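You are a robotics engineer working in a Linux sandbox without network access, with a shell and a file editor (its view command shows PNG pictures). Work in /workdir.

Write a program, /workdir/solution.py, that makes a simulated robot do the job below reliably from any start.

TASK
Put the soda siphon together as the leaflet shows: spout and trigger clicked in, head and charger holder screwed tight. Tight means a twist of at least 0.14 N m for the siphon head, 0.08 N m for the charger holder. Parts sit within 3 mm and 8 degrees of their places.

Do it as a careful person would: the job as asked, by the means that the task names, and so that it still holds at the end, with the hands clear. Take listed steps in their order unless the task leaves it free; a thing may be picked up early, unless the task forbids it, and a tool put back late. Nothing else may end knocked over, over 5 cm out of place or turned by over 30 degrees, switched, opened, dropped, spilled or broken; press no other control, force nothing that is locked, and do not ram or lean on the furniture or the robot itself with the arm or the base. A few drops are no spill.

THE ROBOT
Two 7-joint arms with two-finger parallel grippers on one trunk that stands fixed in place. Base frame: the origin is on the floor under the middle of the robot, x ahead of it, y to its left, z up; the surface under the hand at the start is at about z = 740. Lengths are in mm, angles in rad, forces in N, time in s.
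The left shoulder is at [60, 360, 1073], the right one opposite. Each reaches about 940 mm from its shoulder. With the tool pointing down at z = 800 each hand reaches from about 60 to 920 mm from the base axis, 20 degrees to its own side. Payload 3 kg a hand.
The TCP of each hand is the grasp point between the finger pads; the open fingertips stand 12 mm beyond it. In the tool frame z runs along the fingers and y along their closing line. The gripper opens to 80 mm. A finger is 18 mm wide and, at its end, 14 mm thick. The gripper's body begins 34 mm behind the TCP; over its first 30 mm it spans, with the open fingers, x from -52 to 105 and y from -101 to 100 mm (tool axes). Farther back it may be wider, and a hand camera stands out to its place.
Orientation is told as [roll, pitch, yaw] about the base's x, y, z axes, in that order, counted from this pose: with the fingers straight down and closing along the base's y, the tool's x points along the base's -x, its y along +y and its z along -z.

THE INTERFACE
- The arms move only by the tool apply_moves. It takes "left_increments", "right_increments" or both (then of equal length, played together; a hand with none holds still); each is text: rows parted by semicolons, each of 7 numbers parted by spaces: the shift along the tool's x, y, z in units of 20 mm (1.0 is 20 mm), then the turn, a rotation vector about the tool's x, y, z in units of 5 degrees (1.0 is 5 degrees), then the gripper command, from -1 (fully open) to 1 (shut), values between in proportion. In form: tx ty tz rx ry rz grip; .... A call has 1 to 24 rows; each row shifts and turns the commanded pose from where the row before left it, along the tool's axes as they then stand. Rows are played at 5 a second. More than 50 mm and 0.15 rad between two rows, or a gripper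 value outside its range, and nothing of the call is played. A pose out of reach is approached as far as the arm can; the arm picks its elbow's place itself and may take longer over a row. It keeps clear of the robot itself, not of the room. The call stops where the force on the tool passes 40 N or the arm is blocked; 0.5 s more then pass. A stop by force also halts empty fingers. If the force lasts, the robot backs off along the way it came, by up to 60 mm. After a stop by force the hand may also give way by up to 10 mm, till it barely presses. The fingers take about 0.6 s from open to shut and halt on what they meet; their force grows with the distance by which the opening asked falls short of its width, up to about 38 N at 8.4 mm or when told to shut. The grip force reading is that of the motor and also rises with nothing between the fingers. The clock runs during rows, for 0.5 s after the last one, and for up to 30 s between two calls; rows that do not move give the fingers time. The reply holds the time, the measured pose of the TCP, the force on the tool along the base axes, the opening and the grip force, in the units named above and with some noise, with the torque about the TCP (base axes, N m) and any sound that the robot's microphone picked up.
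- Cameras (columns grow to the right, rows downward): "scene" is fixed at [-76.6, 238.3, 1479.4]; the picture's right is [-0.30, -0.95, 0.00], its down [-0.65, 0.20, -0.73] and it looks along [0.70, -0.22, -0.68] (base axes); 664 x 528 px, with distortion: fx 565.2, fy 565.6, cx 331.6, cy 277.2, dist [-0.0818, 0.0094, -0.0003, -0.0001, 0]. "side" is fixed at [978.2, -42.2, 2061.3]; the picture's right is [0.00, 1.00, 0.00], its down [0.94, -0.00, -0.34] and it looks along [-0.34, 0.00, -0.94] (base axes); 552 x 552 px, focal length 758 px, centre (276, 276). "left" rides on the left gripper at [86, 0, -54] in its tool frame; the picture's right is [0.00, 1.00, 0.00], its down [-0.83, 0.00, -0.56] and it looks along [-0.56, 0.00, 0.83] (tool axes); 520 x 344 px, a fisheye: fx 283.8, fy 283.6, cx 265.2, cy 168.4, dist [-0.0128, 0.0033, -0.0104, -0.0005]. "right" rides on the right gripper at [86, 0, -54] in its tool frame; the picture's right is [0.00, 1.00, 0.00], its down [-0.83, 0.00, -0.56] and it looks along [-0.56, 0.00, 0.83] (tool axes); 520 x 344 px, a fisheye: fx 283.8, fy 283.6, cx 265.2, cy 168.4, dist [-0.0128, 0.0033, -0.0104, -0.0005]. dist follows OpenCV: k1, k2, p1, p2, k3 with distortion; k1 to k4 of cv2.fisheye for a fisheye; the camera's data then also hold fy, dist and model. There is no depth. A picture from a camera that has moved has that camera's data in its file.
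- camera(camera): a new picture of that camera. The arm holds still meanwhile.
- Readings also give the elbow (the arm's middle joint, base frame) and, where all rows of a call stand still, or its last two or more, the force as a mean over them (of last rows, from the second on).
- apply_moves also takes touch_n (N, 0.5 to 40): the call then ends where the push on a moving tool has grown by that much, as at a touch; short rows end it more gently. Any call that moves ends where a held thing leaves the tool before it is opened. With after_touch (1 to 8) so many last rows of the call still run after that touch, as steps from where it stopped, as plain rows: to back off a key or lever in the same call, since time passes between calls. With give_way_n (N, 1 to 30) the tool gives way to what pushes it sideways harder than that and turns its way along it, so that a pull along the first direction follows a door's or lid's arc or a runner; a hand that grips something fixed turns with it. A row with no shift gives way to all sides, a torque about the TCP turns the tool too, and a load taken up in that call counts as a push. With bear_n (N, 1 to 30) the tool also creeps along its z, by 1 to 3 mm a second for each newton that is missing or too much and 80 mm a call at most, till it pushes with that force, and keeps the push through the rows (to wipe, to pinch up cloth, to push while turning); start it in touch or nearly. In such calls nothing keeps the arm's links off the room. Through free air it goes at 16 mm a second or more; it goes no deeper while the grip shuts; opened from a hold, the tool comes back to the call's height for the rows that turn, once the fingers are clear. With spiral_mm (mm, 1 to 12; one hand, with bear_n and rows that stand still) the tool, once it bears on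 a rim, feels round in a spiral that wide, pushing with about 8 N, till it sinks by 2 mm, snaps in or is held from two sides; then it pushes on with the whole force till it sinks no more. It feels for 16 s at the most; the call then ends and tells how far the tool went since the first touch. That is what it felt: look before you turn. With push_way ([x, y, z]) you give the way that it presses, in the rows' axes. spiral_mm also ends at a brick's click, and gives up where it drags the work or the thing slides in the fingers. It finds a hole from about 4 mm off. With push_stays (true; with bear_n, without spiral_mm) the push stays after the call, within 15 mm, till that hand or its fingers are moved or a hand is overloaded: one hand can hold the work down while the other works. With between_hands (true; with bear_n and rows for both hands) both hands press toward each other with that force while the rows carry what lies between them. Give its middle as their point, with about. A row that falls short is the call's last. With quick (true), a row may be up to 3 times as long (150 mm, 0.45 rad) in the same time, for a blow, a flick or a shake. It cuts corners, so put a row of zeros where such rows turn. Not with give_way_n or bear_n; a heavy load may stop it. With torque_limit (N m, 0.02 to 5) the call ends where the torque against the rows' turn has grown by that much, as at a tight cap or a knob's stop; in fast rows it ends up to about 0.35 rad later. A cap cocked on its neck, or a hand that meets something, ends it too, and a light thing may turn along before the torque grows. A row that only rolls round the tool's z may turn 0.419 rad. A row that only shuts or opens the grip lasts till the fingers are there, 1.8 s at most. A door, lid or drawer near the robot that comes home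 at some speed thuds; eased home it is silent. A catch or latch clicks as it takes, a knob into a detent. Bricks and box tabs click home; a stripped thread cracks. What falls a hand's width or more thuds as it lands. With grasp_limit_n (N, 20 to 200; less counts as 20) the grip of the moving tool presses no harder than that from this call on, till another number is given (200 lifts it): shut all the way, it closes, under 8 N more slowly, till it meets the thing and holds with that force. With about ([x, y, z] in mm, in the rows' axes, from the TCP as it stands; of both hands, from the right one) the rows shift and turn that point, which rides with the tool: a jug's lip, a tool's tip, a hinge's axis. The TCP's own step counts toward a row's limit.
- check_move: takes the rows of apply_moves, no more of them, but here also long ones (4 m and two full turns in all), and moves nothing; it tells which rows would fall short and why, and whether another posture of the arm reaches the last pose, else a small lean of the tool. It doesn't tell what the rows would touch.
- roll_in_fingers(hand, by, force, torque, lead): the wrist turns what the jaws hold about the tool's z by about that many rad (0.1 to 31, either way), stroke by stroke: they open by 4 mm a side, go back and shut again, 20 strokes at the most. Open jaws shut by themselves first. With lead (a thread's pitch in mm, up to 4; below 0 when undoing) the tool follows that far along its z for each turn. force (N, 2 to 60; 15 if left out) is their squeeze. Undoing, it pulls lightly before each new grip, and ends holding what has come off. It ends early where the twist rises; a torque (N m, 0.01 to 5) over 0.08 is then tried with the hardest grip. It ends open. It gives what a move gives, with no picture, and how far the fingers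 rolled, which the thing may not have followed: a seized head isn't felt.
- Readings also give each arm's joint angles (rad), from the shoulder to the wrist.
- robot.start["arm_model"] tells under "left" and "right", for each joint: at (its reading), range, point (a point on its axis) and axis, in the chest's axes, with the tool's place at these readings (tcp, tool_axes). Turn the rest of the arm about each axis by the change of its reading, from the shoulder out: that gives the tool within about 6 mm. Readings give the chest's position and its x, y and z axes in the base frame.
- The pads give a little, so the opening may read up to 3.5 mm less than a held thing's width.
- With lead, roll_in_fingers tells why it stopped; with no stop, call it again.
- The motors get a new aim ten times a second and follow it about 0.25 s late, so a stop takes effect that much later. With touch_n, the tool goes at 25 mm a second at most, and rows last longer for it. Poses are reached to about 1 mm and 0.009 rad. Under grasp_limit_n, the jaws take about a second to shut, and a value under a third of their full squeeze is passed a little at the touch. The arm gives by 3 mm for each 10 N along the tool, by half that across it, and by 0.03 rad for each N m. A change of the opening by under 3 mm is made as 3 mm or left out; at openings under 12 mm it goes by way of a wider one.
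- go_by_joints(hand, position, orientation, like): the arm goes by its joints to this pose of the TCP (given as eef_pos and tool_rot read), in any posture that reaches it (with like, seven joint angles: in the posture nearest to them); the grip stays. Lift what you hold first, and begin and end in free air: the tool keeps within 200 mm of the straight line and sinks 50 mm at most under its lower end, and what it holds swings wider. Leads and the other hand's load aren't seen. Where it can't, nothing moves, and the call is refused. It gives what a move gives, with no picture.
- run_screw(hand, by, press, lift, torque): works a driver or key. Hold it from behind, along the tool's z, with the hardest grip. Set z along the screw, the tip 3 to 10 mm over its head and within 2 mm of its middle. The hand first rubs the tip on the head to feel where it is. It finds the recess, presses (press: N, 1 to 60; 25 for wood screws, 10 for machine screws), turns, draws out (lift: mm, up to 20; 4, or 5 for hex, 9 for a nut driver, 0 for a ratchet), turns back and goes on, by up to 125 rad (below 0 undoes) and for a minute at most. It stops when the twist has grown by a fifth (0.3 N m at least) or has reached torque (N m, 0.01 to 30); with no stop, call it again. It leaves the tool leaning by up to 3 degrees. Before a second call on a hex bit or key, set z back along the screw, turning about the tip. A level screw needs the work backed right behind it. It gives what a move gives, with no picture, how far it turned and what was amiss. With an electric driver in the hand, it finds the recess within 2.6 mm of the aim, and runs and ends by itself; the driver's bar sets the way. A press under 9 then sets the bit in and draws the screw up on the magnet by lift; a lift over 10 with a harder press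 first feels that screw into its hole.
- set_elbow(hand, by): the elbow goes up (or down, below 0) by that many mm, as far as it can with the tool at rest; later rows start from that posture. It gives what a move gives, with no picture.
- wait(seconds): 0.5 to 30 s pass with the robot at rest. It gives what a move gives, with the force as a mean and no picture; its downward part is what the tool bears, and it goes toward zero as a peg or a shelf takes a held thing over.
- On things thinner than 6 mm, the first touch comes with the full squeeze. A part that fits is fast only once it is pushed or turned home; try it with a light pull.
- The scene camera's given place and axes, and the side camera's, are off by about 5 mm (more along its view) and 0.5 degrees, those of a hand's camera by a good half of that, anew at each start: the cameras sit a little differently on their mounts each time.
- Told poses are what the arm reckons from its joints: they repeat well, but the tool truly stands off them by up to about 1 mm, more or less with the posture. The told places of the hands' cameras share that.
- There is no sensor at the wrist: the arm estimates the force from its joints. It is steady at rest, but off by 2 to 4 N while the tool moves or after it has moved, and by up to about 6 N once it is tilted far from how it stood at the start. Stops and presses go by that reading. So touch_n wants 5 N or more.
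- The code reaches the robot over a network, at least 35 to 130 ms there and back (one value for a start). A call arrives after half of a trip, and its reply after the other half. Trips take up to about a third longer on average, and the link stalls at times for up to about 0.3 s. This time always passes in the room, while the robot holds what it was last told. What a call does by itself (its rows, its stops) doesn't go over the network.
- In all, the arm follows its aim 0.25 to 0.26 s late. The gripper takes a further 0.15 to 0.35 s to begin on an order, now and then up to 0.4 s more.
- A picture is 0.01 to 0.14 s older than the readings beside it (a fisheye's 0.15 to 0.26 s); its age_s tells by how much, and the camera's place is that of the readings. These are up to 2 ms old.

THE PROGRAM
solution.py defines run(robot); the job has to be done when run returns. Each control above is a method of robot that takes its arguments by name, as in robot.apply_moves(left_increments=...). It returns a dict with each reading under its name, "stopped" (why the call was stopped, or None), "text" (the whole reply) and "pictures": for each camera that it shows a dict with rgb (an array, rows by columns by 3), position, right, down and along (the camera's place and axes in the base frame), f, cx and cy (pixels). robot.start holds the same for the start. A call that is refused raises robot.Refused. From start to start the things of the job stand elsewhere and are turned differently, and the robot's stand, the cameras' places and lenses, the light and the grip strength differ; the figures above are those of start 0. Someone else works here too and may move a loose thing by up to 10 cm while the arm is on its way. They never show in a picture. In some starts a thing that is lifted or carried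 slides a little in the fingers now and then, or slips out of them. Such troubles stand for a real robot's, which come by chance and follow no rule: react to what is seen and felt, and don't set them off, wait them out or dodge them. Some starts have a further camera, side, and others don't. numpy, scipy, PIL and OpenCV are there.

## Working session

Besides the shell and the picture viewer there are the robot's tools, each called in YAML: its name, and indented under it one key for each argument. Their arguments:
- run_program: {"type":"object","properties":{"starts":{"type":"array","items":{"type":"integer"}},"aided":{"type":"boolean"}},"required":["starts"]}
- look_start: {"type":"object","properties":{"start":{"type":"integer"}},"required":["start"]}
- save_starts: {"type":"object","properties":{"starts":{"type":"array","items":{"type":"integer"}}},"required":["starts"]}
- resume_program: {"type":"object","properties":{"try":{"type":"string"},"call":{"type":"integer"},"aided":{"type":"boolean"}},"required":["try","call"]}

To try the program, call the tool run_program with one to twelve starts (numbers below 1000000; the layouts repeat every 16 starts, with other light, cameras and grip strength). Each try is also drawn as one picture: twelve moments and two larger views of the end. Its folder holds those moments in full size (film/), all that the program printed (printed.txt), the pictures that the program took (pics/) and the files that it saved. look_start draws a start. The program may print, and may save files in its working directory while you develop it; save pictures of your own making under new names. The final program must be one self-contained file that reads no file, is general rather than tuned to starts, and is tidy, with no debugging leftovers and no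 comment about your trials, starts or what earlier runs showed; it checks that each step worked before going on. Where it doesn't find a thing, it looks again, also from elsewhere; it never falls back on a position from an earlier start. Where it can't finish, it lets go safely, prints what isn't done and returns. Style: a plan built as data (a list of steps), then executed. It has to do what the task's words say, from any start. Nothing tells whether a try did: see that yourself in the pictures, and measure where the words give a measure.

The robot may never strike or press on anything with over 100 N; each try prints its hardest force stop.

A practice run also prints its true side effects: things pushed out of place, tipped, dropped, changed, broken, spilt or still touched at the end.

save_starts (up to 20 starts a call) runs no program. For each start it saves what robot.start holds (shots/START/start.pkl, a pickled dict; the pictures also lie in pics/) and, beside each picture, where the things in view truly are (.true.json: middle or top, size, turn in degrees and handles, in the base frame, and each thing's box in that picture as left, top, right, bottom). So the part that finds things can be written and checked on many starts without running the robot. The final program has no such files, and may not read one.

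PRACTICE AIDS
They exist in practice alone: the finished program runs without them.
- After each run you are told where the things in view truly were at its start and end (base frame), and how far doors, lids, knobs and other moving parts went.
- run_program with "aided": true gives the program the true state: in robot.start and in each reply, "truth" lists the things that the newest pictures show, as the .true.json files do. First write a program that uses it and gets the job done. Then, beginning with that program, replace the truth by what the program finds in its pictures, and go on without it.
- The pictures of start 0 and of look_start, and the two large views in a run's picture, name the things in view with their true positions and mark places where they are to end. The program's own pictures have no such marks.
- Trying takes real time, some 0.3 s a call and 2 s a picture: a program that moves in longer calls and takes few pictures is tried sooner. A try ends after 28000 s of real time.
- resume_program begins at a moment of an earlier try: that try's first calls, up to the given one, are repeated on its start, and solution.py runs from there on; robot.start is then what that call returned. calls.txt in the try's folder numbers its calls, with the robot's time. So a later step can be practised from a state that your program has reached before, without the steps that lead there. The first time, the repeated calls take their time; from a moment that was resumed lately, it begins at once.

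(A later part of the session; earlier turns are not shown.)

```bash
cd /workdir && ls && wc -l src/*.py && cat src/j_fitter.py
```

```text
bt1.py
build.py
c32.py
cal0.py
cd1.py
crop.py
cs.py
dbg.py
dev.py
di1.py
di_a.txt
di_b.txt
dims.py
dims2.py
e1.py
e2.py
e3.py
e30.py
e31.py
e32.py
e33.py
e34.py
e4.py
e5.py
ed.py
ex1.py
exp.py
fd1.py
fd2.py
fd3.py
fing.py
g32.py
grid.py
hy1.py
hy2.py
hy3.py
lg.sh
lib0.py
lib1.py
lib2.py
lib3.py
m1.py
mo1.png
mo1.py
mont.py
or1.py
ov1.py
par.pkl
pf1.py
pics
pl1.py
pl10.py
pl11.py
pl2.py
pl3.py
pl4.py
pl5.py
pl6.py
pl7.py
pl8.py
pl9.py
po.pkl
ray.py
rs.py
runs
s4.py
shapes0.py
shots
sl1.py
solution.py
sp1.py
src
src_021
src_v1
src_v2
start0
sv.py
t1.py
t2.py
t3.py
t4.py
t47.py
t5.py
tmp1.py
tw.py
tw2.py
undef.py
v
x1.py
   162 src/a_geometry.py
   119 src/b_shapes.py
   163 src/b_things.py
   144 src/c_arm.py
   101 src/d_body.py
   233 src/e_vision.py
   134 src/f_finder.py
   308 src/g_pilot.py
   194 src/h_scout.py
   360 src/i_porter.py
   283 src/j_fitter.py
    56 src/z_plan.py
  2257 total


# ---------------------------------------------------------------- putting parts in, and screwing them tight

FEELERS = [np.zeros(3)] * 2 + [0.9 * heading(way) for way in (0, 180, 90, 270)]
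SNAP_PUSHES = (8, 12, 16, 22, 28)
RUNNING_PUSH, TIGHTENING_PUSHES = 15, (19, 24)
MOST_TWIST, TWIST_DOUBT = 0.8, 0.06
LAST_DEGREES = 45.0
MOST_OFF, MOST_ASKEW = 2.5, 7.0


def top_grips(name, place, height):
    """Poses of a tool that points down a part's axis."""
    return np.array([place @ shift(z=height) @ turn(Z, spin) @ pose(axes=axes_zy(-Z, X))
                     for spin in range(0, 360, 20 if name in ROUND else 180)])


@dataclass
class Misfit:
    """How far a part is above its place, how far beside it, and by how many degrees it is askew."""
    above: float
    beside: float
    askew: float

    def within(self, height):
        return self.above < height and self.beside < MOST_OFF and self.askew < MOST_ASKEW

    def __str__(self):
        return f"{self.above:.1f} mm high, {self.beside:.1f} mm aside and {self.askew:.0f} degrees askew"


class Fitter:
    """Joins the parts to the siphon."""

    def __init__(self, porter):
        self.porter, self.scout, self.pilot = porter, porter.scout, porter.pilot
        self.body, self.scene = porter.body, porter.scene
        self.turned = dict.fromkeys(JOINTS, 0.0)

    def survey(self):
        self.scout.survey()

    def make_handy(self, name):
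        self.porter.make_handy(name)

    def home_like(self, name, place):
        """A part's place in the siphon, turned as the part is now unless it is keyed."""
        home = self.scene.home(name)
        return home if name in SOCKETS else home @ turn(Z, bearing((inverse(home) @ place)[:3, 0]))

    def misfit(self, name, place):
        home = self.home_like(name, place)
        off = carry(inverse(home), place[:3, 3])
        return Misfit(off[2], norm(off[:2]), np.degrees(norm(rotation_between(home, place))))

    def align(self, hand, planned):
        """Measures the held part and the siphon; gives the tool's pose for the part's place, and its floor."""
        views, load = self.scout.both_look(hand), self.pilot.loads[hand]
        self.pilot.check_load(hand)
        self.scout.follow_load(hand, views)
        self.scout.follow_siphon(views)
        tool = self.home_like(load.name, self.pilot.held_place(hand)) @ load.grip.pose
        floor = Prospects(self.pilot, load.name).floors(tool[None], load.grip.width)[0]
        if np.isnan(floor) or norm(rotation_between(tool, planned)) > 0.2 or norm((tool - planned)[:2, 3]) > 15:
            raise Trouble(f"the {load.name} or the siphon has shifted")
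        return tool, floor

    def push(self, hand, force, rows=4):
        down = self.body.tool(hand)[:3, :3].T @ -Z
        return self.pilot.arrive(hand, self.body.rest(hand, rows, bear_n=force, push_way=down.tolist()))

    def sink(self, hand, target, step):
        """Lowers a held part, with a light push where it catches; tells whether it got down."""
        for _ in range(2):
            met = self.pilot.feel(hand, [target], step, 5)
            if met and (self.body.tool(hand) - target)[2, 3] > 1.5:
                self.push(hand, 6, 3)
                self.pilot.ease(hand)
            if (self.body.tool(hand) - target)[2, 3] < 1.5:
                return True
        return False

    def lower(self, hand, tool, floor):
        """Takes a held part past the rim in its way, down toward its floor; tells whether it got well in."""
        load = self.pilot.loads[hand]
        rim, tip = JOINTS[load.name].rim, carry(load.seat, SHAPES[load.name].points[:, 2].min() * Z)
        ready = raised(tool, max(rim, floor) + 2.5)
        self.pilot.move(hand, [ready], 3)
        self.pilot.aim(hand, tip, carry(ready, tip))
        if self.sink(hand, raised(tool, max(rim - 5, floor)), 1.5) and rim - 5 > floor:
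            self.sink(hand, raised(tool, floor), 4)
        return (self.body.tool(hand) - tool)[2, 3] < np.clip(rim - 3, floor + 1.5, floor + 5)

    def clicked(self):
        return any("snap" in sound for sound in self.body.sounds)

    def snap(self, hand):
        for force in SNAP_PUSHES:
            if self.clicked() or self.push(hand, force):
                break
        self.pilot.ease(hand)

    def insert(self, name):
        """Fetches a part, lowers it into its place and lets go; tells with which hand."""
        route = self.porter.fetch(name)
        hand, joint = route.hand, JOINTS[name]
        self.pilot.park(OTHER[hand])
        self.pilot.enter(route)
        self.scout.watch(hand, carry(self.scene.home(name), (joint.clear + 0.15 * SHAPES[name].size[2]) * Z), route.poses[1:])
        tool, floor = self.align(hand, route.poses[-1])
        self.pilot.move(hand, [raised(tool, joint.clear + 14), raised(tool, joint.clear + 7)], 6)
        if joint.rim < joint.clear and not self.sink(hand, raised(tool, joint.rim + 7), 4):
            raise Trouble(f"the {name} catches on its way down")
        self.body.sounds.clear()
        for feeler in FEELERS:
            tool, floor = self.align(hand, tool)
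            if self.lower(hand, pose(feeler) @ tool, floor):
                if name in SOCKETS:
                    self.snap(hand)
                self.porter.let_go(hand)
                return hand
            self.pilot.move(hand, [raised(tool, joint.rim + 7)], 4)
        raise Trouble(f"the {name} does not go in")

    def hover(self, tools, balls, solids):
        """Brings a hand over the best of some poses on the siphon."""
        ways = np.stack([raised(tools, 45), tools], 1)
        route = best_route(route for hand in HANDS for route in self.pilot.routes(hand, ways, balls, solids))
        if not route:
            raise Trouble("no hand can get over the siphon")
        self.pilot.park(OTHER[route.hand])
        self.pilot.enter(route)
        return route

    def visit(self, name):
        """Posts one hand's shut fingers over a part in the siphon, and the other hand beside it."""
        place = self.home_like(name, self.scene.places[name])
        top = TENON + 5 if name in SOCKETS else SHAPES[name].size[2]
        route = self.hover(top_grips(name, place, top + FINGERTIP + 14), rider(0), self.scene.solids([name]))
        self.body.jaws(route.hand, 0)
        self.scout.watch(route.hand, carry(place, top * Z), [route.poses[1], raised(route.poses[2], -14)])
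        return route

    def press(self, name):
        """Pushes a part home with the fingertips; tells with which hand."""
        route = self.visit(name)
        self.pilot.feel(route.hand, [route.poses[2], raised(route.poses[2], -16)], 3, 5)
        self.push(route.hand, JOINTS[name].press, 6)
        self.pilot.move(route.hand, [route.poses[1]], 10)
        return route.hand

    def inspect(self, name, hand, height):
        """Measures a part that should sit in the siphon, at some height over its place."""
        views = self.scout.both_look(hand)
        self.scout.follow_siphon(views, covers=[solid.moved(self.scene.home(name)) for solid in SHAPES[name].core])
        place = raised(self.home_like(name, self.scene.places[name]), height)
        found = self.scout.measure(name, place, views)
        if found.score < FOUND:
            self.scene.lose(name, raised(place, self.scene.table - place[2, 3]))
            raise Trouble(f"the {name} is not to be seen in its place")
        self.scene.lose(name, found.place)
        self.scout.sightings[name] = []
        return self.misfit(name, found.place)

    def lies_at_home(self, name):
        return name in self.scene.places and norm((self.scene.places[name] - self.scene.home(name))[:3, 3]) < 30

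    def put_in(self, name):
        self.scout.need("bottle")
        joint, unsure = JOINTS[name], not self.scene.knows(name) and not self.pilot.holder()
        if unsure and not self.lies_at_home(name):
            self.scout.need(name)
        hand = self.visit(name).hand if unsure and self.lies_at_home(name) else self.insert(name)
        height = joint.rest if joint.pitch else 0
        for presses in range(3):
            misfit = self.inspect(name, hand, height)
            fast = name not in SOCKETS or self.clicked() or presses == 2
            if misfit.within(height + MOST_OFF) and fast:
                self.scene.join(name, raised(self.home_like(name, self.scene.places[name]), height))
                return
            if not joint.press or misfit.beside > 6 or presses == 2:
                break
            hand = self.press(name)
        if name not in SOCKETS or not self.clicked():
            self.scene.away.discard(name)
        raise Trouble(f"the {name} sits {misfit}")

    def to_go(self, name):
        """How many degrees of a part's thread should be left."""
        return 360 * JOINTS[name].rest / JOINTS[name].pitch - self.turned[name]

    def room(self, hand):
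        return self.body.arms[hand].roll_room(self.body.joints(hand))[1] - 20

    def wind(self, hand, name, degrees, step, push):
        """Turns a gripped part on, with a push to keep the bottle from turning along; tells whether it has jammed."""
        before = self.body.tool(hand)
        stopped = self.body.roll(hand, degrees, step, bear_n=push, torque_limit=MOST_TWIST)
        turned = np.degrees(rotation_between(before, self.body.tool(hand))[2])
        self.turned[name] += turned
        self.scene.places[name] = raised(self.scene.places[name] @ turn(Z, -turned), -JOINTS[name].pitch * turned / 360)
        if stopped and "torque" not in stopped:
            raise Trouble(f"the {hand} hand was stopped: {stopped}")
        return bool(stopped)

    def tighten(self, hand, name):
        """Turns a gripped part slowly under a firm push; tells whether the twist has risen and stayed high."""
        idle, twists = [], []
        for push in TIGHTENING_PUSHES:
            self.push(hand, push)
            idle.append(self.body.twist(hand))
        while (room := self.room(hand)) > 6:
            jammed = self.wind(hand, name, np.clip(self.to_go(name) + 10, 6, room), 3, TIGHTENING_PUSHES[-1])
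            twists.append(self.body.twist(hand) - np.mean(idle))
            if jammed or (len(twists) > 3 and np.mean(twists[-3:]) > JOINTS[name].tight + TWIST_DOUBT):
                return True
        return False

    def stroke(self, hand, name):
        """Turns a gripped part as far as the wrist goes; tells whether it has come tight."""
        while (degrees := min(self.room(hand), self.to_go(name) - LAST_DEGREES, 165)) > 10:
            if self.wind(hand, name, degrees, 22.5, RUNNING_PUSH):
                return True
        return self.room(hand) > 30 and self.tighten(hand, name)

    def screw(self, name):
        self.scout.need("bottle")
        pinch = PINCHES[name][0]
        grip, height = Grip(np.eye(4), pinch.width), pinch.point[2] + 2
        swept = carry_balls([turn(Z, spin) for spin in range(0, 360, 30)], HAND_BALLS).reshape(-1, 4)
        hand = self.hover(top_grips(name, self.scene.places[name], height),
                          np.vstack([swept, finger_balls(grip.span + 3)]), self.scene.solids([name])).hand
        self.body.jaws(hand, grip.span + 3)
        tight = False
        while not tight:
            if self.to_go(name) < -360:
                raise Trouble(f"the {name} does not come tight")
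            self.scout.follow_siphon([self.body.look(hand)])
            room = self.body.arms[hand].roll_room(self.body.joints(hand))[0]
            tools = top_grips(name, self.scene.places[name], height)
            backs = [bearing((inverse(tool) @ self.body.tool(hand))[:3, 0]) % 360 for tool in tools]
            self.body.roll(hand, -max(back - 360 * (back > room) for back in backs))
            self.porter.reach_to(hand, min(tools, key=lambda tool: norm(rotation_between(tool, self.body.tool(hand)))))
            try:
                if not self.porter.shut(hand, grip, True):
                    raise Trouble(f"the {hand} hand missed the {name}")
                tight = self.stroke(hand, name)
            finally:
                self.pilot.ease(hand)
                self.body.jaws(hand, grip.span + 3)
                self.pilot.back_off(hand, 45)
        self.scout.watch(hand, self.scene.places[name][:3, 3] + 15 * Z, [self.body.tool(hand)])
        views = self.scout.both_look(hand)
        self.scout.follow_siphon(views, 60)
        misfit = self.misfit(name, self.scout.measure(name, self.scene.places[name], views).place)
        if not misfit.within(MOST_OFF):
            raise Trouble(f"the {name} is stiff but sits {misfit}")
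        self.scene.places[name] = self.home_like(name, self.scene.places[name])

    def start_afresh(self):
        self.pilot.goals, self.pilot.mishaps = {}, []
        self.body.sounds.clear()

    def withdraw(self):
        """Takes both hands up into free air, a watching one first."""
        for hand in sorted(HANDS, key=lambda hand: hand not in self.pilot.exits):
            self.pilot.rise(hand)

    def recover(self, new_grip):
        """Gets the hands out of where something went wrong, and makes them shun what they were after."""
        self.pilot.mishaps += self.pilot.goals.items()
        self.pilot.goals = {}
        self.withdraw()
        if new_grip and (hand := self.pilot.holder()):
            self.porter.set_down(hand)

    def clear_away(self):
        self.withdraw()
        if hand := self.pilot.holder():
            self.porter.set_down(hand)
        for hand in HANDS:
            self.pilot.park(hand)
```

```bash
cd /workdir && cat src/i_porter.py src/z_plan.py
```

```text
# ---------------------------------------------------------------- grips, and getting a part into the right one

HOVER = 65.0
HANDOVER_COST, DETOUR_COST = 6.0, 22.0


@cache
def usual_grips(name):
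    """All grips at the part's pinches with which a hand fits round it."""
    found, kinds = [], itertools.count()
    for pinch in PINCHES[name]:
        balls = np.vstack([HAND_BALLS, finger_balls(pinch.width + CLEARANCE) - [0, 0, 20, 0],
                           *(finger_balls(pinch.width + 2) + [error, 0, 0, 0] for error in (-2, 2))])
        sides = (1,) if name in ROUND else (1, -1)
        for (rank, (x, z)), side, tilt in itertools.product(enumerate(pinch.pads), sides, range(-180, 180, 15)):
            axes = axes_zy(X if pinch.line[2] else -Z, side * pinch.line)
            frame = pose(pinch.point, axes) @ turn(Y, tilt) @ shift(-x, 0, -z)
            if gap_to(SHAPES[name].hull, carry_balls([frame], balls))[0] > 0:
                kind, final = next(kinds), abs(tilt) <= pinch.lean
                found += [Grip(turn(Z, spin) @ frame, pinch.width, kind, 0.5 * rank + final * abs(tilt) / 20, final)
                          for spin in (range(0, 360, 15) if name in ROUND else [0])]
    return found


def squeeze(balls, tools):
    """For each tool: where between its fingers some balls lie, how wide they are, and whether they would be held."""
    x, y, z, radius = np.moveaxis(carry_balls(inverse(tools), balls), -1, 0)
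    between_pads = (np.abs(x) < 8) & (np.abs(z) < 10)
    near_fingers = (np.abs(x) < 9.5 + radius) & (z < FINGERTIP + 1 + radius)
    contacts, held, rows = [], True, np.arange(len(tools))
    for side in (-1, 1):
        first = np.where(between_pads, side * y + radius, -np.inf).argmax(1)
        reach = np.where(near_fingers, side * y + radius, -WIDEST).max(1)
        contacts.append(np.array([x[rows, first], side * reach, z[rows, first]]))
        held &= between_pads[rows, first] & (reach - (side * y + radius)[rows, first] < 3)
    dx, width, dz = contacts[1] - contacts[0]
    opposed = (np.hypot(dx, dz) < 2 + 0.25 * width) & (np.abs(contacts)[:, 0].max(0) < 6)
    turns_along = width < 16
    return contacts[0][1] + width / 2, width, held & (opposed | turns_along)


def random_holds(balls, arms, random, count=50000):
    """Poses within reach in which the fingers would hold some balls, and the widths that they would meet."""
    tools = np.tile(pose(balls[:, :3].mean(0)), (count, 1, 1))
    angles = random.uniform((0, -55, -8), (360, 55, 8), (count, 3))
    tools[:, :3, :3] = TOOL_DOWN @ Rotation.from_euler("ZYX", angles, degrees=True).as_matrix()
    in_reach = np.min([arm.stretch(tools) for arm in arms], 0) < FULL_STRETCH + 25
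    tools = random.choice(tools[in_reach], count) if in_reach.any() else tools
    pads = random.uniform((-8, 0, 3), (8, 0, 10), (count, 3))
    tools[:, :3, 3] = random.choice(balls[:, :3], count) - np.einsum("nab,nb->na", tools[:, :3, :3], pads)
    lowest = tools[:, 2, 3] + FINGERTIP * tools[:, 2, 2] - 8 * np.abs(tools[:, 2, 0]) - 20 * np.abs(tools[:, 2, 1])
    tools = tools[lowest > (balls[:, 2] - balls[:, 3]).min() + 1]
    tools = tools[np.min([arm.stretch(tools) for arm in arms], 0) < FULL_STRETCH][:170000 // len(balls)]
    middles, widths, held = squeeze(balls, tools)
    tools[:, :3, 3] += middles[:, None] * tools[:, :3, 1]
    return tools[held], widths[held]


def makeshift_grips(name, place, arms):
    """Grips at random spots, good only for moving a part that no usual grip gets at."""
    random, balls, found = np.random.default_rng(0), carry_balls([place], SHAPES[name].balls)[0], []
    for _ in range(12):
        tools, widths = random_holds(balls, arms, random)
        thick = np.flatnonzero(widths > 0.85 * min(pinch.width for pinch in PINCHES[name]))[:250]
        tools, widths = inverse(place) @ tools[thick], 4 * np.ceil(widths[thick] / 4)
        for width in np.unique(widths[widths < WIDEST - CLEARANCE]):
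            alike = tools[widths == width]
            gaps = gap_to(SHAPES[name].hull, carry_balls(alike, rider(width + CLEARANCE)), 2)
            found += [Grip(tool, width, cost=2 + width / 8, firm=False) for tool in alike[gaps > 1]]
    return found


@dataclass
class Pick:
    """A way to take a part up, rated together with all that has to follow."""
    route: Route = None
    grip: Grip = None
    merit: float = -np.inf


class Prospects:
    """Rates the grips on one part by how well it can be put in from them, as things stand."""

    def __init__(self, pilot, name):
        self.pilot, self.scene, self.name = pilot, pilot.scene, name
        self.ways, self.merits = {}, {}

    def floors(self, tools, width):
        """For tools that hold the part at its place: how far above it the fingers or the part itself stop."""
        joint, solids = JOINTS[self.name], self.scene.hulls(self.scene.siphon)
        fingers = carry_balls(tools, np.vstack([finger_balls(width), finger_balls(width + CLEARANCE)]))
        floors = np.full(len(tools), np.nan)
        for height in np.arange(joint.rest, joint.loose + 0.1, 0.5):
            left = np.flatnonzero(np.isnan(floors))
            floors[left[gap_to(solids, fingers[left] + [0, 0, height, 0], 1) > 0.45]] = height
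        return floors

    def way_in(self, hand, grip):
        """The best route on which a hand can put the part in with a grip."""
        name, home = self.name, self.scene.home(self.name)
        homes = np.array([home @ turn(Z, spin) for spin in ([0] if name in SOCKETS else range(0, 360, 15))])
        floors = self.floors(homes @ grip.pose, grip.width)
        if not (usable := np.isfinite(floors)).any():
            return None
        tools, floors = homes[usable] @ grip.pose, floors[usable]
        # The head's sockets are to lie across the way to the farther shoulder, within both arms' reach.
        farther = max((home[:3, 3] - arm.shoulder for arm in self.pilot.body.arms.values()), key=norm)
        costs = 4 * np.abs(homes[usable, :3, 0] @ unit(farther)) * (name == "head") * (norm(farther) > 650)
        ways = np.stack([raised(tools, JOINTS[name].clear + 22), raised(tools, floors)], 1)
        return best_route(self.pilot.routes(hand, ways, rider(grip.span), self.scene.solids([name]), costs, 0.4,
                                            rider(grip.span, Load(name, grip))))

    def worth(self, hand, grip):
        if (hand, grip.kind) not in self.ways:
            self.ways[hand, grip.kind] = self.way_in(hand, grip) if grip.final else None
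        return route.merit if (route := self.ways[hand, grip.kind]) else -np.inf

    def takeover(self, giver, given, least):
        """The best grip with which the other hand can take the part over, if its merit is more than the least."""
        choice = [grip for grip in usual_grips(self.name) if grip.final]
        balls = rider(choice[0].span)
        solids = hand_solids(given.pose, given.width) + hand_solids(given.pose, given.span)[len(HAND_BODY):]
        gaps = gap_to(solids, carry_balls([grip.pose for grip in choice], np.vstack([balls, balls - [0, 0, 30, 0]])), 6)
        bounds = [(2 * np.log(gap / 6) - grip.cost - HANDOVER_COST, grip)
                  for grip, gap in zip(choice, gaps) if gap > 2]
        taken = None
        for bound, grip in sorted(bounds, key=lambda pair: -pair[0]):
            if bound > least and (merit := bound + self.worth(OTHER[giver], grip)) > least:
                taken, least = grip, merit
        return taken, least

    def sequel(self, hand, grip, least=-np.inf):
        """What best follows a grip: the other hand's grip if it is to take over, and the merit."""
        merit = max(self.worth(hand, grip), least)
        return self.takeover(hand, grip, merit) if grip.firm and merit < -HANDOVER_COST else (None, merit)

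    def ways_to(self, hand, place, grips):
        """Routes to the part at a place, each with its grip."""
        grips = [grip for grip in grips if (up := place[2, :3] @ grip.pose[:3, :3])[2] < -0.6 and abs(up[1]) < 0.45]
        for width in {grip.width for grip in grips}:
            choice = [grip for grip in grips if grip.width == width]
            tools = place @ np.array([grip.pose for grip in choice])
            costs = np.degrees(np.arccos(np.minimum(-tools[:, 2, 2], 1))) / 20 + 8 * np.abs(tools[:, 2, 1])
            for route in self.pilot.routes(hand, np.stack([tools @ shift(z=-HOVER), tools], 1), rider(width + CLEARANCE),
                                           self.scene.solids([self.name]), costs + [grip.cost for grip in choice], 0.5):
                yield route, choice[route.index]

    def best_pick(self, place, grips):
        best = Pick()
        hopes = [Pick(route, grip, route.merit - HANDOVER_COST * (not grip.final))
                 for hand in HANDS for route, grip in self.ways_to(hand, place, grips)]
        for hope in sorted(hopes, key=lambda hope: -hope.merit):
            if hope.merit > best.merit:
                if (key := (hope.route.hand, hope.grip.kind)) not in self.merits:
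                    self.merits[key] = self.sequel(hope.route.hand, hope.grip, -DETOUR_COST)[1]
                if hope.route.merit + self.merits[key] > best.merit:
                    best = replace(hope, merit=hope.route.merit + self.merits[key])
        return best


class Porter:
    """Takes parts up, passes them from hand to hand and sets them down."""

    def __init__(self, scout):
        self.scout, self.pilot, self.body, self.scene = scout, scout.pilot, scout.body, scout.scene

    def any_pick(self, name):
        """The safest way to take a part up only to move it; close by the clutter if there is no other."""
        place = self.scene.places[name]
        grips = usual_grips(name) + makeshift_grips(name, place, self.body.arms.values())
        for scene in (self.scene, replace(self.scene, margin=-5)):
            prospects = Prospects(self.pilot.imagining(scene), name)
            if ways := [way for hand in HANDS for way in prospects.ways_to(hand, place, grips)]:
                return Pick(*max(ways, key=lambda way: way[0].merit))
        return Pick()

    def plan_pick(self, prospects):
        name = prospects.name
        pick = prospects.best_pick(self.scene.places[name], usual_grips(name))
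        if pick.merit < -DETOUR_COST:
            pick = self.any_pick(name)
        if not pick.route:
            self.scene.doubt(name)
            raise Trouble(f"no hand can get at the {name}")
        return pick

    def shut(self, hand, grip, hard):
        """Shuts the fingers; tells whether they have met something of the grip's width."""
        self.body.jaws(hand, 0, grasp_limit_n=HARDEST if hard else GENTLE)
        return max(2, grip.firm * (grip.width - 4.5)) < self.body.opening(hand) < grip.width + 3

    def reach_to(self, hand, target):
        """Brings open fingers round a part, along their own direction."""
        near = target @ shift(z=-18)
        met = self.pilot.feel(hand, [near], 10, 10)
        if not met:
            self.pilot.aim(hand, (0, 0, 0), near[:3, 3])
            met = self.pilot.feel(hand, [target], 3, 7)
        if norm(self.body.tool(hand)[:3, 3] - target[:3, 3]) > (2.5 if met else 5):
            self.pilot.back_off(hand, 40)
            raise Trouble(f"the {hand} hand {'met something' if met else 'fell short'} on its way to a grip")

    def take(self, name, pick):
        hand, grip = pick.route.hand, pick.grip
        self.pilot.park(OTHER[hand])
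        self.body.asked[hand] = grip.span
        self.pilot.enter(pick.route)
        target = self.scout.confirm(name, hand) @ grip.pose
        self.reach_to(hand, target)
        if not self.shut(hand, grip, name in SOCKETS):
            self.body.jaws(hand, grip.span + 6)
            self.pilot.back_off(hand)
            raise Trouble(f"the {hand} hand missed the {name}")
        self.pilot.loads[hand] = Load(name, grip)
        self.scene.away.add(name)
        self.pilot.move(hand, [raised(target, 45)], 10)
        self.pilot.draw_in(hand)

    def let_go(self, hand):
        load, place = self.pilot.loads[hand], self.pilot.held_place(hand)
        self.pilot.loads[hand] = None
        self.scene.lose(load.name, place)
        self.body.jaws(hand, self.body.opening(hand) + CLEARANCE + 2)
        self.pilot.back_off(hand)

    def meeting(self, giver, taken):
        """The poses and postures in which one hand holds a part out and the other stands ready for it."""
        arms, taker, side = self.body.arms, OTHER[giver], np.sign(self.body.arms[giver].shoulder[1])
        spots = lattice((470, -200, 450), (530, 200, 450), 20) + self.scene.table * Z
        parts = np.tile(pose(spots[(self.pilot.brink(spots) + norm(spots[:, :2]) / 400).argmin()]), (3000, 1, 1))
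        parts[:, :3, :3] = Rotation.random(len(parts), np.random.default_rng(1)).as_matrix()
        gives, takes = parts @ self.pilot.loads[giver].grip.pose, parts @ taken.pose
        keep = ((side * gives[:, 1, 2] < -0.3) & (side * takes[:, 1, 2] > 0.3)
                & (np.maximum(gives[:, 2, 2], takes[:, 2, 2]) < 0.2))
        if not keep.any():
            raise Trouble("the hands cannot meet")
        gives, takes = gives[keep], takes[keep]
        readies = takes @ shift(z=-130)
        (give_joints, ok_a), (ready_joints, ok_b) = arms[giver].solve(gives), arms[taker].solve(readies)
        take_joints, ok_c = arms[taker].solve(takes, ready_joints)
        margins = np.min([arms[giver].margin(give_joints), arms[taker].margin(ready_joints),
                          arms[taker].margin(take_joints)], 0)
        merit = (np.minimum(margins, 0.5) - 0.3 * np.abs(gives[:, 2, 2] - takes[:, 2, 2])
                 - 0.2 * (np.abs(gives[:, 0, 2]) + np.abs(takes[:, 0, 2]))
                 - self.pilot.dread(giver, gives) - self.pilot.dread(taker, readies))
        for k in sorted(np.flatnonzero(ok_a & ok_b & ok_c & (margins > 0.15)), key=lambda k: -merit[k]):
            giving, taking = arms[giver].balls(give_joints[k])[0], arms[taker].balls(take_joints[k])[0]
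            if gap_to(ball_solids(giving), taking) > 20 and gap_to(self.scene.solids(), np.vstack([giving, taking])) > 20:
                return gives[k], give_joints[k], readies[k], ready_joints[k]
        raise Trouble("the hands cannot meet")

    def hand_over(self, giver, taken):
        taker, load = OTHER[giver], self.pilot.loads[giver]
        give, give_joints, ready, ready_joints = self.meeting(giver, taken)
        self.pilot.goals = {giver: give, taker: ready}
        self.pilot.park(taker)
        self.pilot.swing(giver, give, give_joints)
        self.pilot.swing(taker, ready, ready_joints)
        self.pilot.exits[taker] = ready
        self.body.asked[taker] = taken.span
        self.pilot.move(taker, [ready @ shift(z=130 - HOVER)])
        self.scout.follow_load(giver, self.scout.both_look(giver))
        target = self.pilot.held_place(giver) @ taken.pose
        if gap_to(self.pilot.hand_solids(giver), carry_balls([target], rider(taken.span))[0]) < 0.5:
            raise Trouble(f"the {load.name} leaves no room for the {taker} hand")
        self.reach_to(taker, target)
        if not self.shut(taker, taken, load.name in SOCKETS):
            self.body.jaws(taker, taken.span)
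            raise Trouble(f"the {taker} hand missed the {load.name}")
        del self.pilot.exits[taker]
        self.pilot.loads.update({taker: Load(load.name, taken), giver: None})
        self.body.jaws(giver, load.grip.span)
        self.pilot.back_off(giver, 110)
        self.pilot.park(giver)

    def free_spots(self):
        """Places among the things, and so on the table, with room round them; the handiest first."""
        ground = self.scene.ground[:, :2]
        spots = lattice(ground.min(0), ground.max(0), 12)
        spots = spots[depth_among(ground, spots) > 0]
        spots = np.column_stack([spots, np.full(len(spots), self.scene.table)])
        low, high = (np.min([solid.distance(spots + height * Z) for solid in self.scene.solids()], 0)
                     for height in (5, 110))
        reach = np.max([norm((spots - arm.shoulder)[:, :2]) for arm in self.body.arms.values()], 0)
        merit = (np.minimum(low, 70) + 0.5 * np.minimum(high, 130) - 0.25 * np.maximum(reach - 720, 0)
                 - 50 * self.pilot.brink(spots) ** 2)
        chosen = []
        for k in np.argsort(-merit):
            if low[k] > 25 and all(norm(spots[k] - other) > 40 for other in chosen):
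                chosen.append(spots[k])
        return chosen

    @staticmethod
    def stance(load, balls):
        """The tool's pose that stands a part on the plane z = 0, in the rest that suits its grip best."""
        stances = []
        for rank, ups in enumerate((USUAL_RESTS[load.name], FALLEN_RESTS[load.name], [Z])):
            for up, spin in itertools.product(ups, range(0, 360, 15) if load.name in ROUND else [0]):
                tool = SHAPES[load.name].resting(up) @ turn(Z, spin) @ load.grip.pose
                lift = 1 - (balls[:, :3] @ tool[2, :3] - balls[:, 3]).min() - tool[2, 3]
                cost = 4 * rank + lift + tool[2, 2] + 100 * max(tool[2, 2] + 0.6, 0)
                stances.append((cost, raised(tool, lift)))
        return min(stances, key=lambda stance: stance[0])[1]

    def plan_drop(self, hand, prospects):
        """A route to a free place at which the hand's part can be taken up well again."""
        load = self.pilot.loads[hand]
        balls = rider(load.grip.span + 2, load)
        stance, options = self.stance(load, balls), []
        for spot in self.free_spots()[:8]:
            tools = np.array([pose(spot) @ turn(Z, yaw) @ stance for yaw in range(0, 360, 30)])
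            for route in self.pilot.routes(hand, np.stack([raised(tools, 30), tools], 1), balls, self.scene.solids(),
                                           least=4)[:6]:
                pick = prospects.best_pick(route.poses[-1] @ load.seat, usual_grips(load.name))
                options.append(replace(route, merit=route.merit + max(pick.merit, -50)))
                if options[-1].merit > -HANDOVER_COST - 4 - 0.25 * len(options):
                    return best_route(options)
        if not options:
            raise Trouble(f"there is no place to set the {load.name} down")
        return best_route(options)

    def set_down(self, hand, prospects=None):
        name = self.pilot.loads[hand].name
        route = self.plan_drop(hand, prospects or Prospects(self.pilot, name))
        self.pilot.park(OTHER[hand])
        self.pilot.enter(route)
        self.pilot.feel(hand, [raised(route.poses[-1], -2)], 3, 6)
        self.let_go(hand)
        self.scout.need(name)

    def fetch(self, name):
        """Gets a part into a grip in which it can be put in; gives the route on which it is."""
        for _ in range(9):
            prospects, hand = Prospects(self.pilot, name), self.pilot.holder()
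            if not hand:
                self.scout.need(name)
                self.take(name, self.plan_pick(prospects))
                continue
            grip = self.pilot.loads[hand].grip
            taken, merit = prospects.sequel(hand, grip)
            if taken:
                self.hand_over(hand, taken)
            elif np.isfinite(merit):
                return prospects.ways[hand, grip.kind]
            else:
                self.set_down(hand, prospects)
        raise Trouble(f"the {name} cannot be brought into a good grip")

    def make_handy(self, name):
        """Moves a part to a better place if it would be hard to get at once the head is on."""
        later = Prospects(self.pilot.imagining(self.scene.once_joined("head")), name)
        if not self.pilot.holder():
            self.scout.need(name)
            handy = later.best_pick(self.scene.places[name], usual_grips(name)).merit > -DETOUR_COST
            if handy or not (pick := self.any_pick(name)).route:
                return
            self.take(name, pick)
        self.set_down(self.pilot.holder(), later)


# ---------------------------------------------------------------- the plan

ATTEMPTS, SEARCHES = 12, 3


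@dataclass(frozen=True)
class Step:
    text: str
    action: object
    parts: tuple = ()


PLAN = [
    Step("find the parts", Fitter.survey),
    Step("put the sleeve into the bottle's neck", Fitter.put_in, ("sleeve",)),
    Step("put the seal into the neck", Fitter.put_in, ("seal",)),
    Step("put the dip tube through the seal", Fitter.put_in, ("tube",)),
    *(Step(f"have the {name} within easy reach", Fitter.make_handy, (name,))
      for name in ("spout", "trigger", "charger", "holder")),
    Step("set the head on the neck", Fitter.put_in, ("head",)),
    Step("screw the head tight", Fitter.screw, ("head",)),
    Step("click the spout in", Fitter.put_in, ("spout",)),
    Step("click the trigger in", Fitter.put_in, ("trigger",)),
    Step("stand the charger in the head", Fitter.put_in, ("charger",)),
    Step("set the holder over the charger", Fitter.put_in, ("holder",)),
    Step("screw the holder tight", Fitter.screw, ("holder",)),
]
LAST_STEP = Step("take the hands clear", Fitter.clear_away)


def carry_out(step, fitter):
    """Tries a step until it has worked, now and then from a new grip; tells whether it has."""
    fitter.start_afresh()
    searches = 0
    for attempt in range(ATTEMPTS):
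        try:
            if attempt:
                fitter.recover(new_grip=attempt % 3 == 0)
            step.action(fitter, *step.parts)
            return True
        except Trouble as trouble:
            print(f"Trying to {step.text}: {trouble}")
            searches += isinstance(trouble, Missing)
            if searches == SEARCHES:
                break
    return False


def run(robot):
    fitter = Fitter(Porter(Scout(Pilot(Body(robot), Scene()))))
    undone = list(itertools.dropwhile(lambda step: carry_out(step, fitter), PLAN))
    if not carry_out(LAST_STEP, fitter):
        undone.append(LAST_STEP)
    print("Not done: " + "; ".join(step.text for step in undone) if undone else "The siphon is put together.")
```

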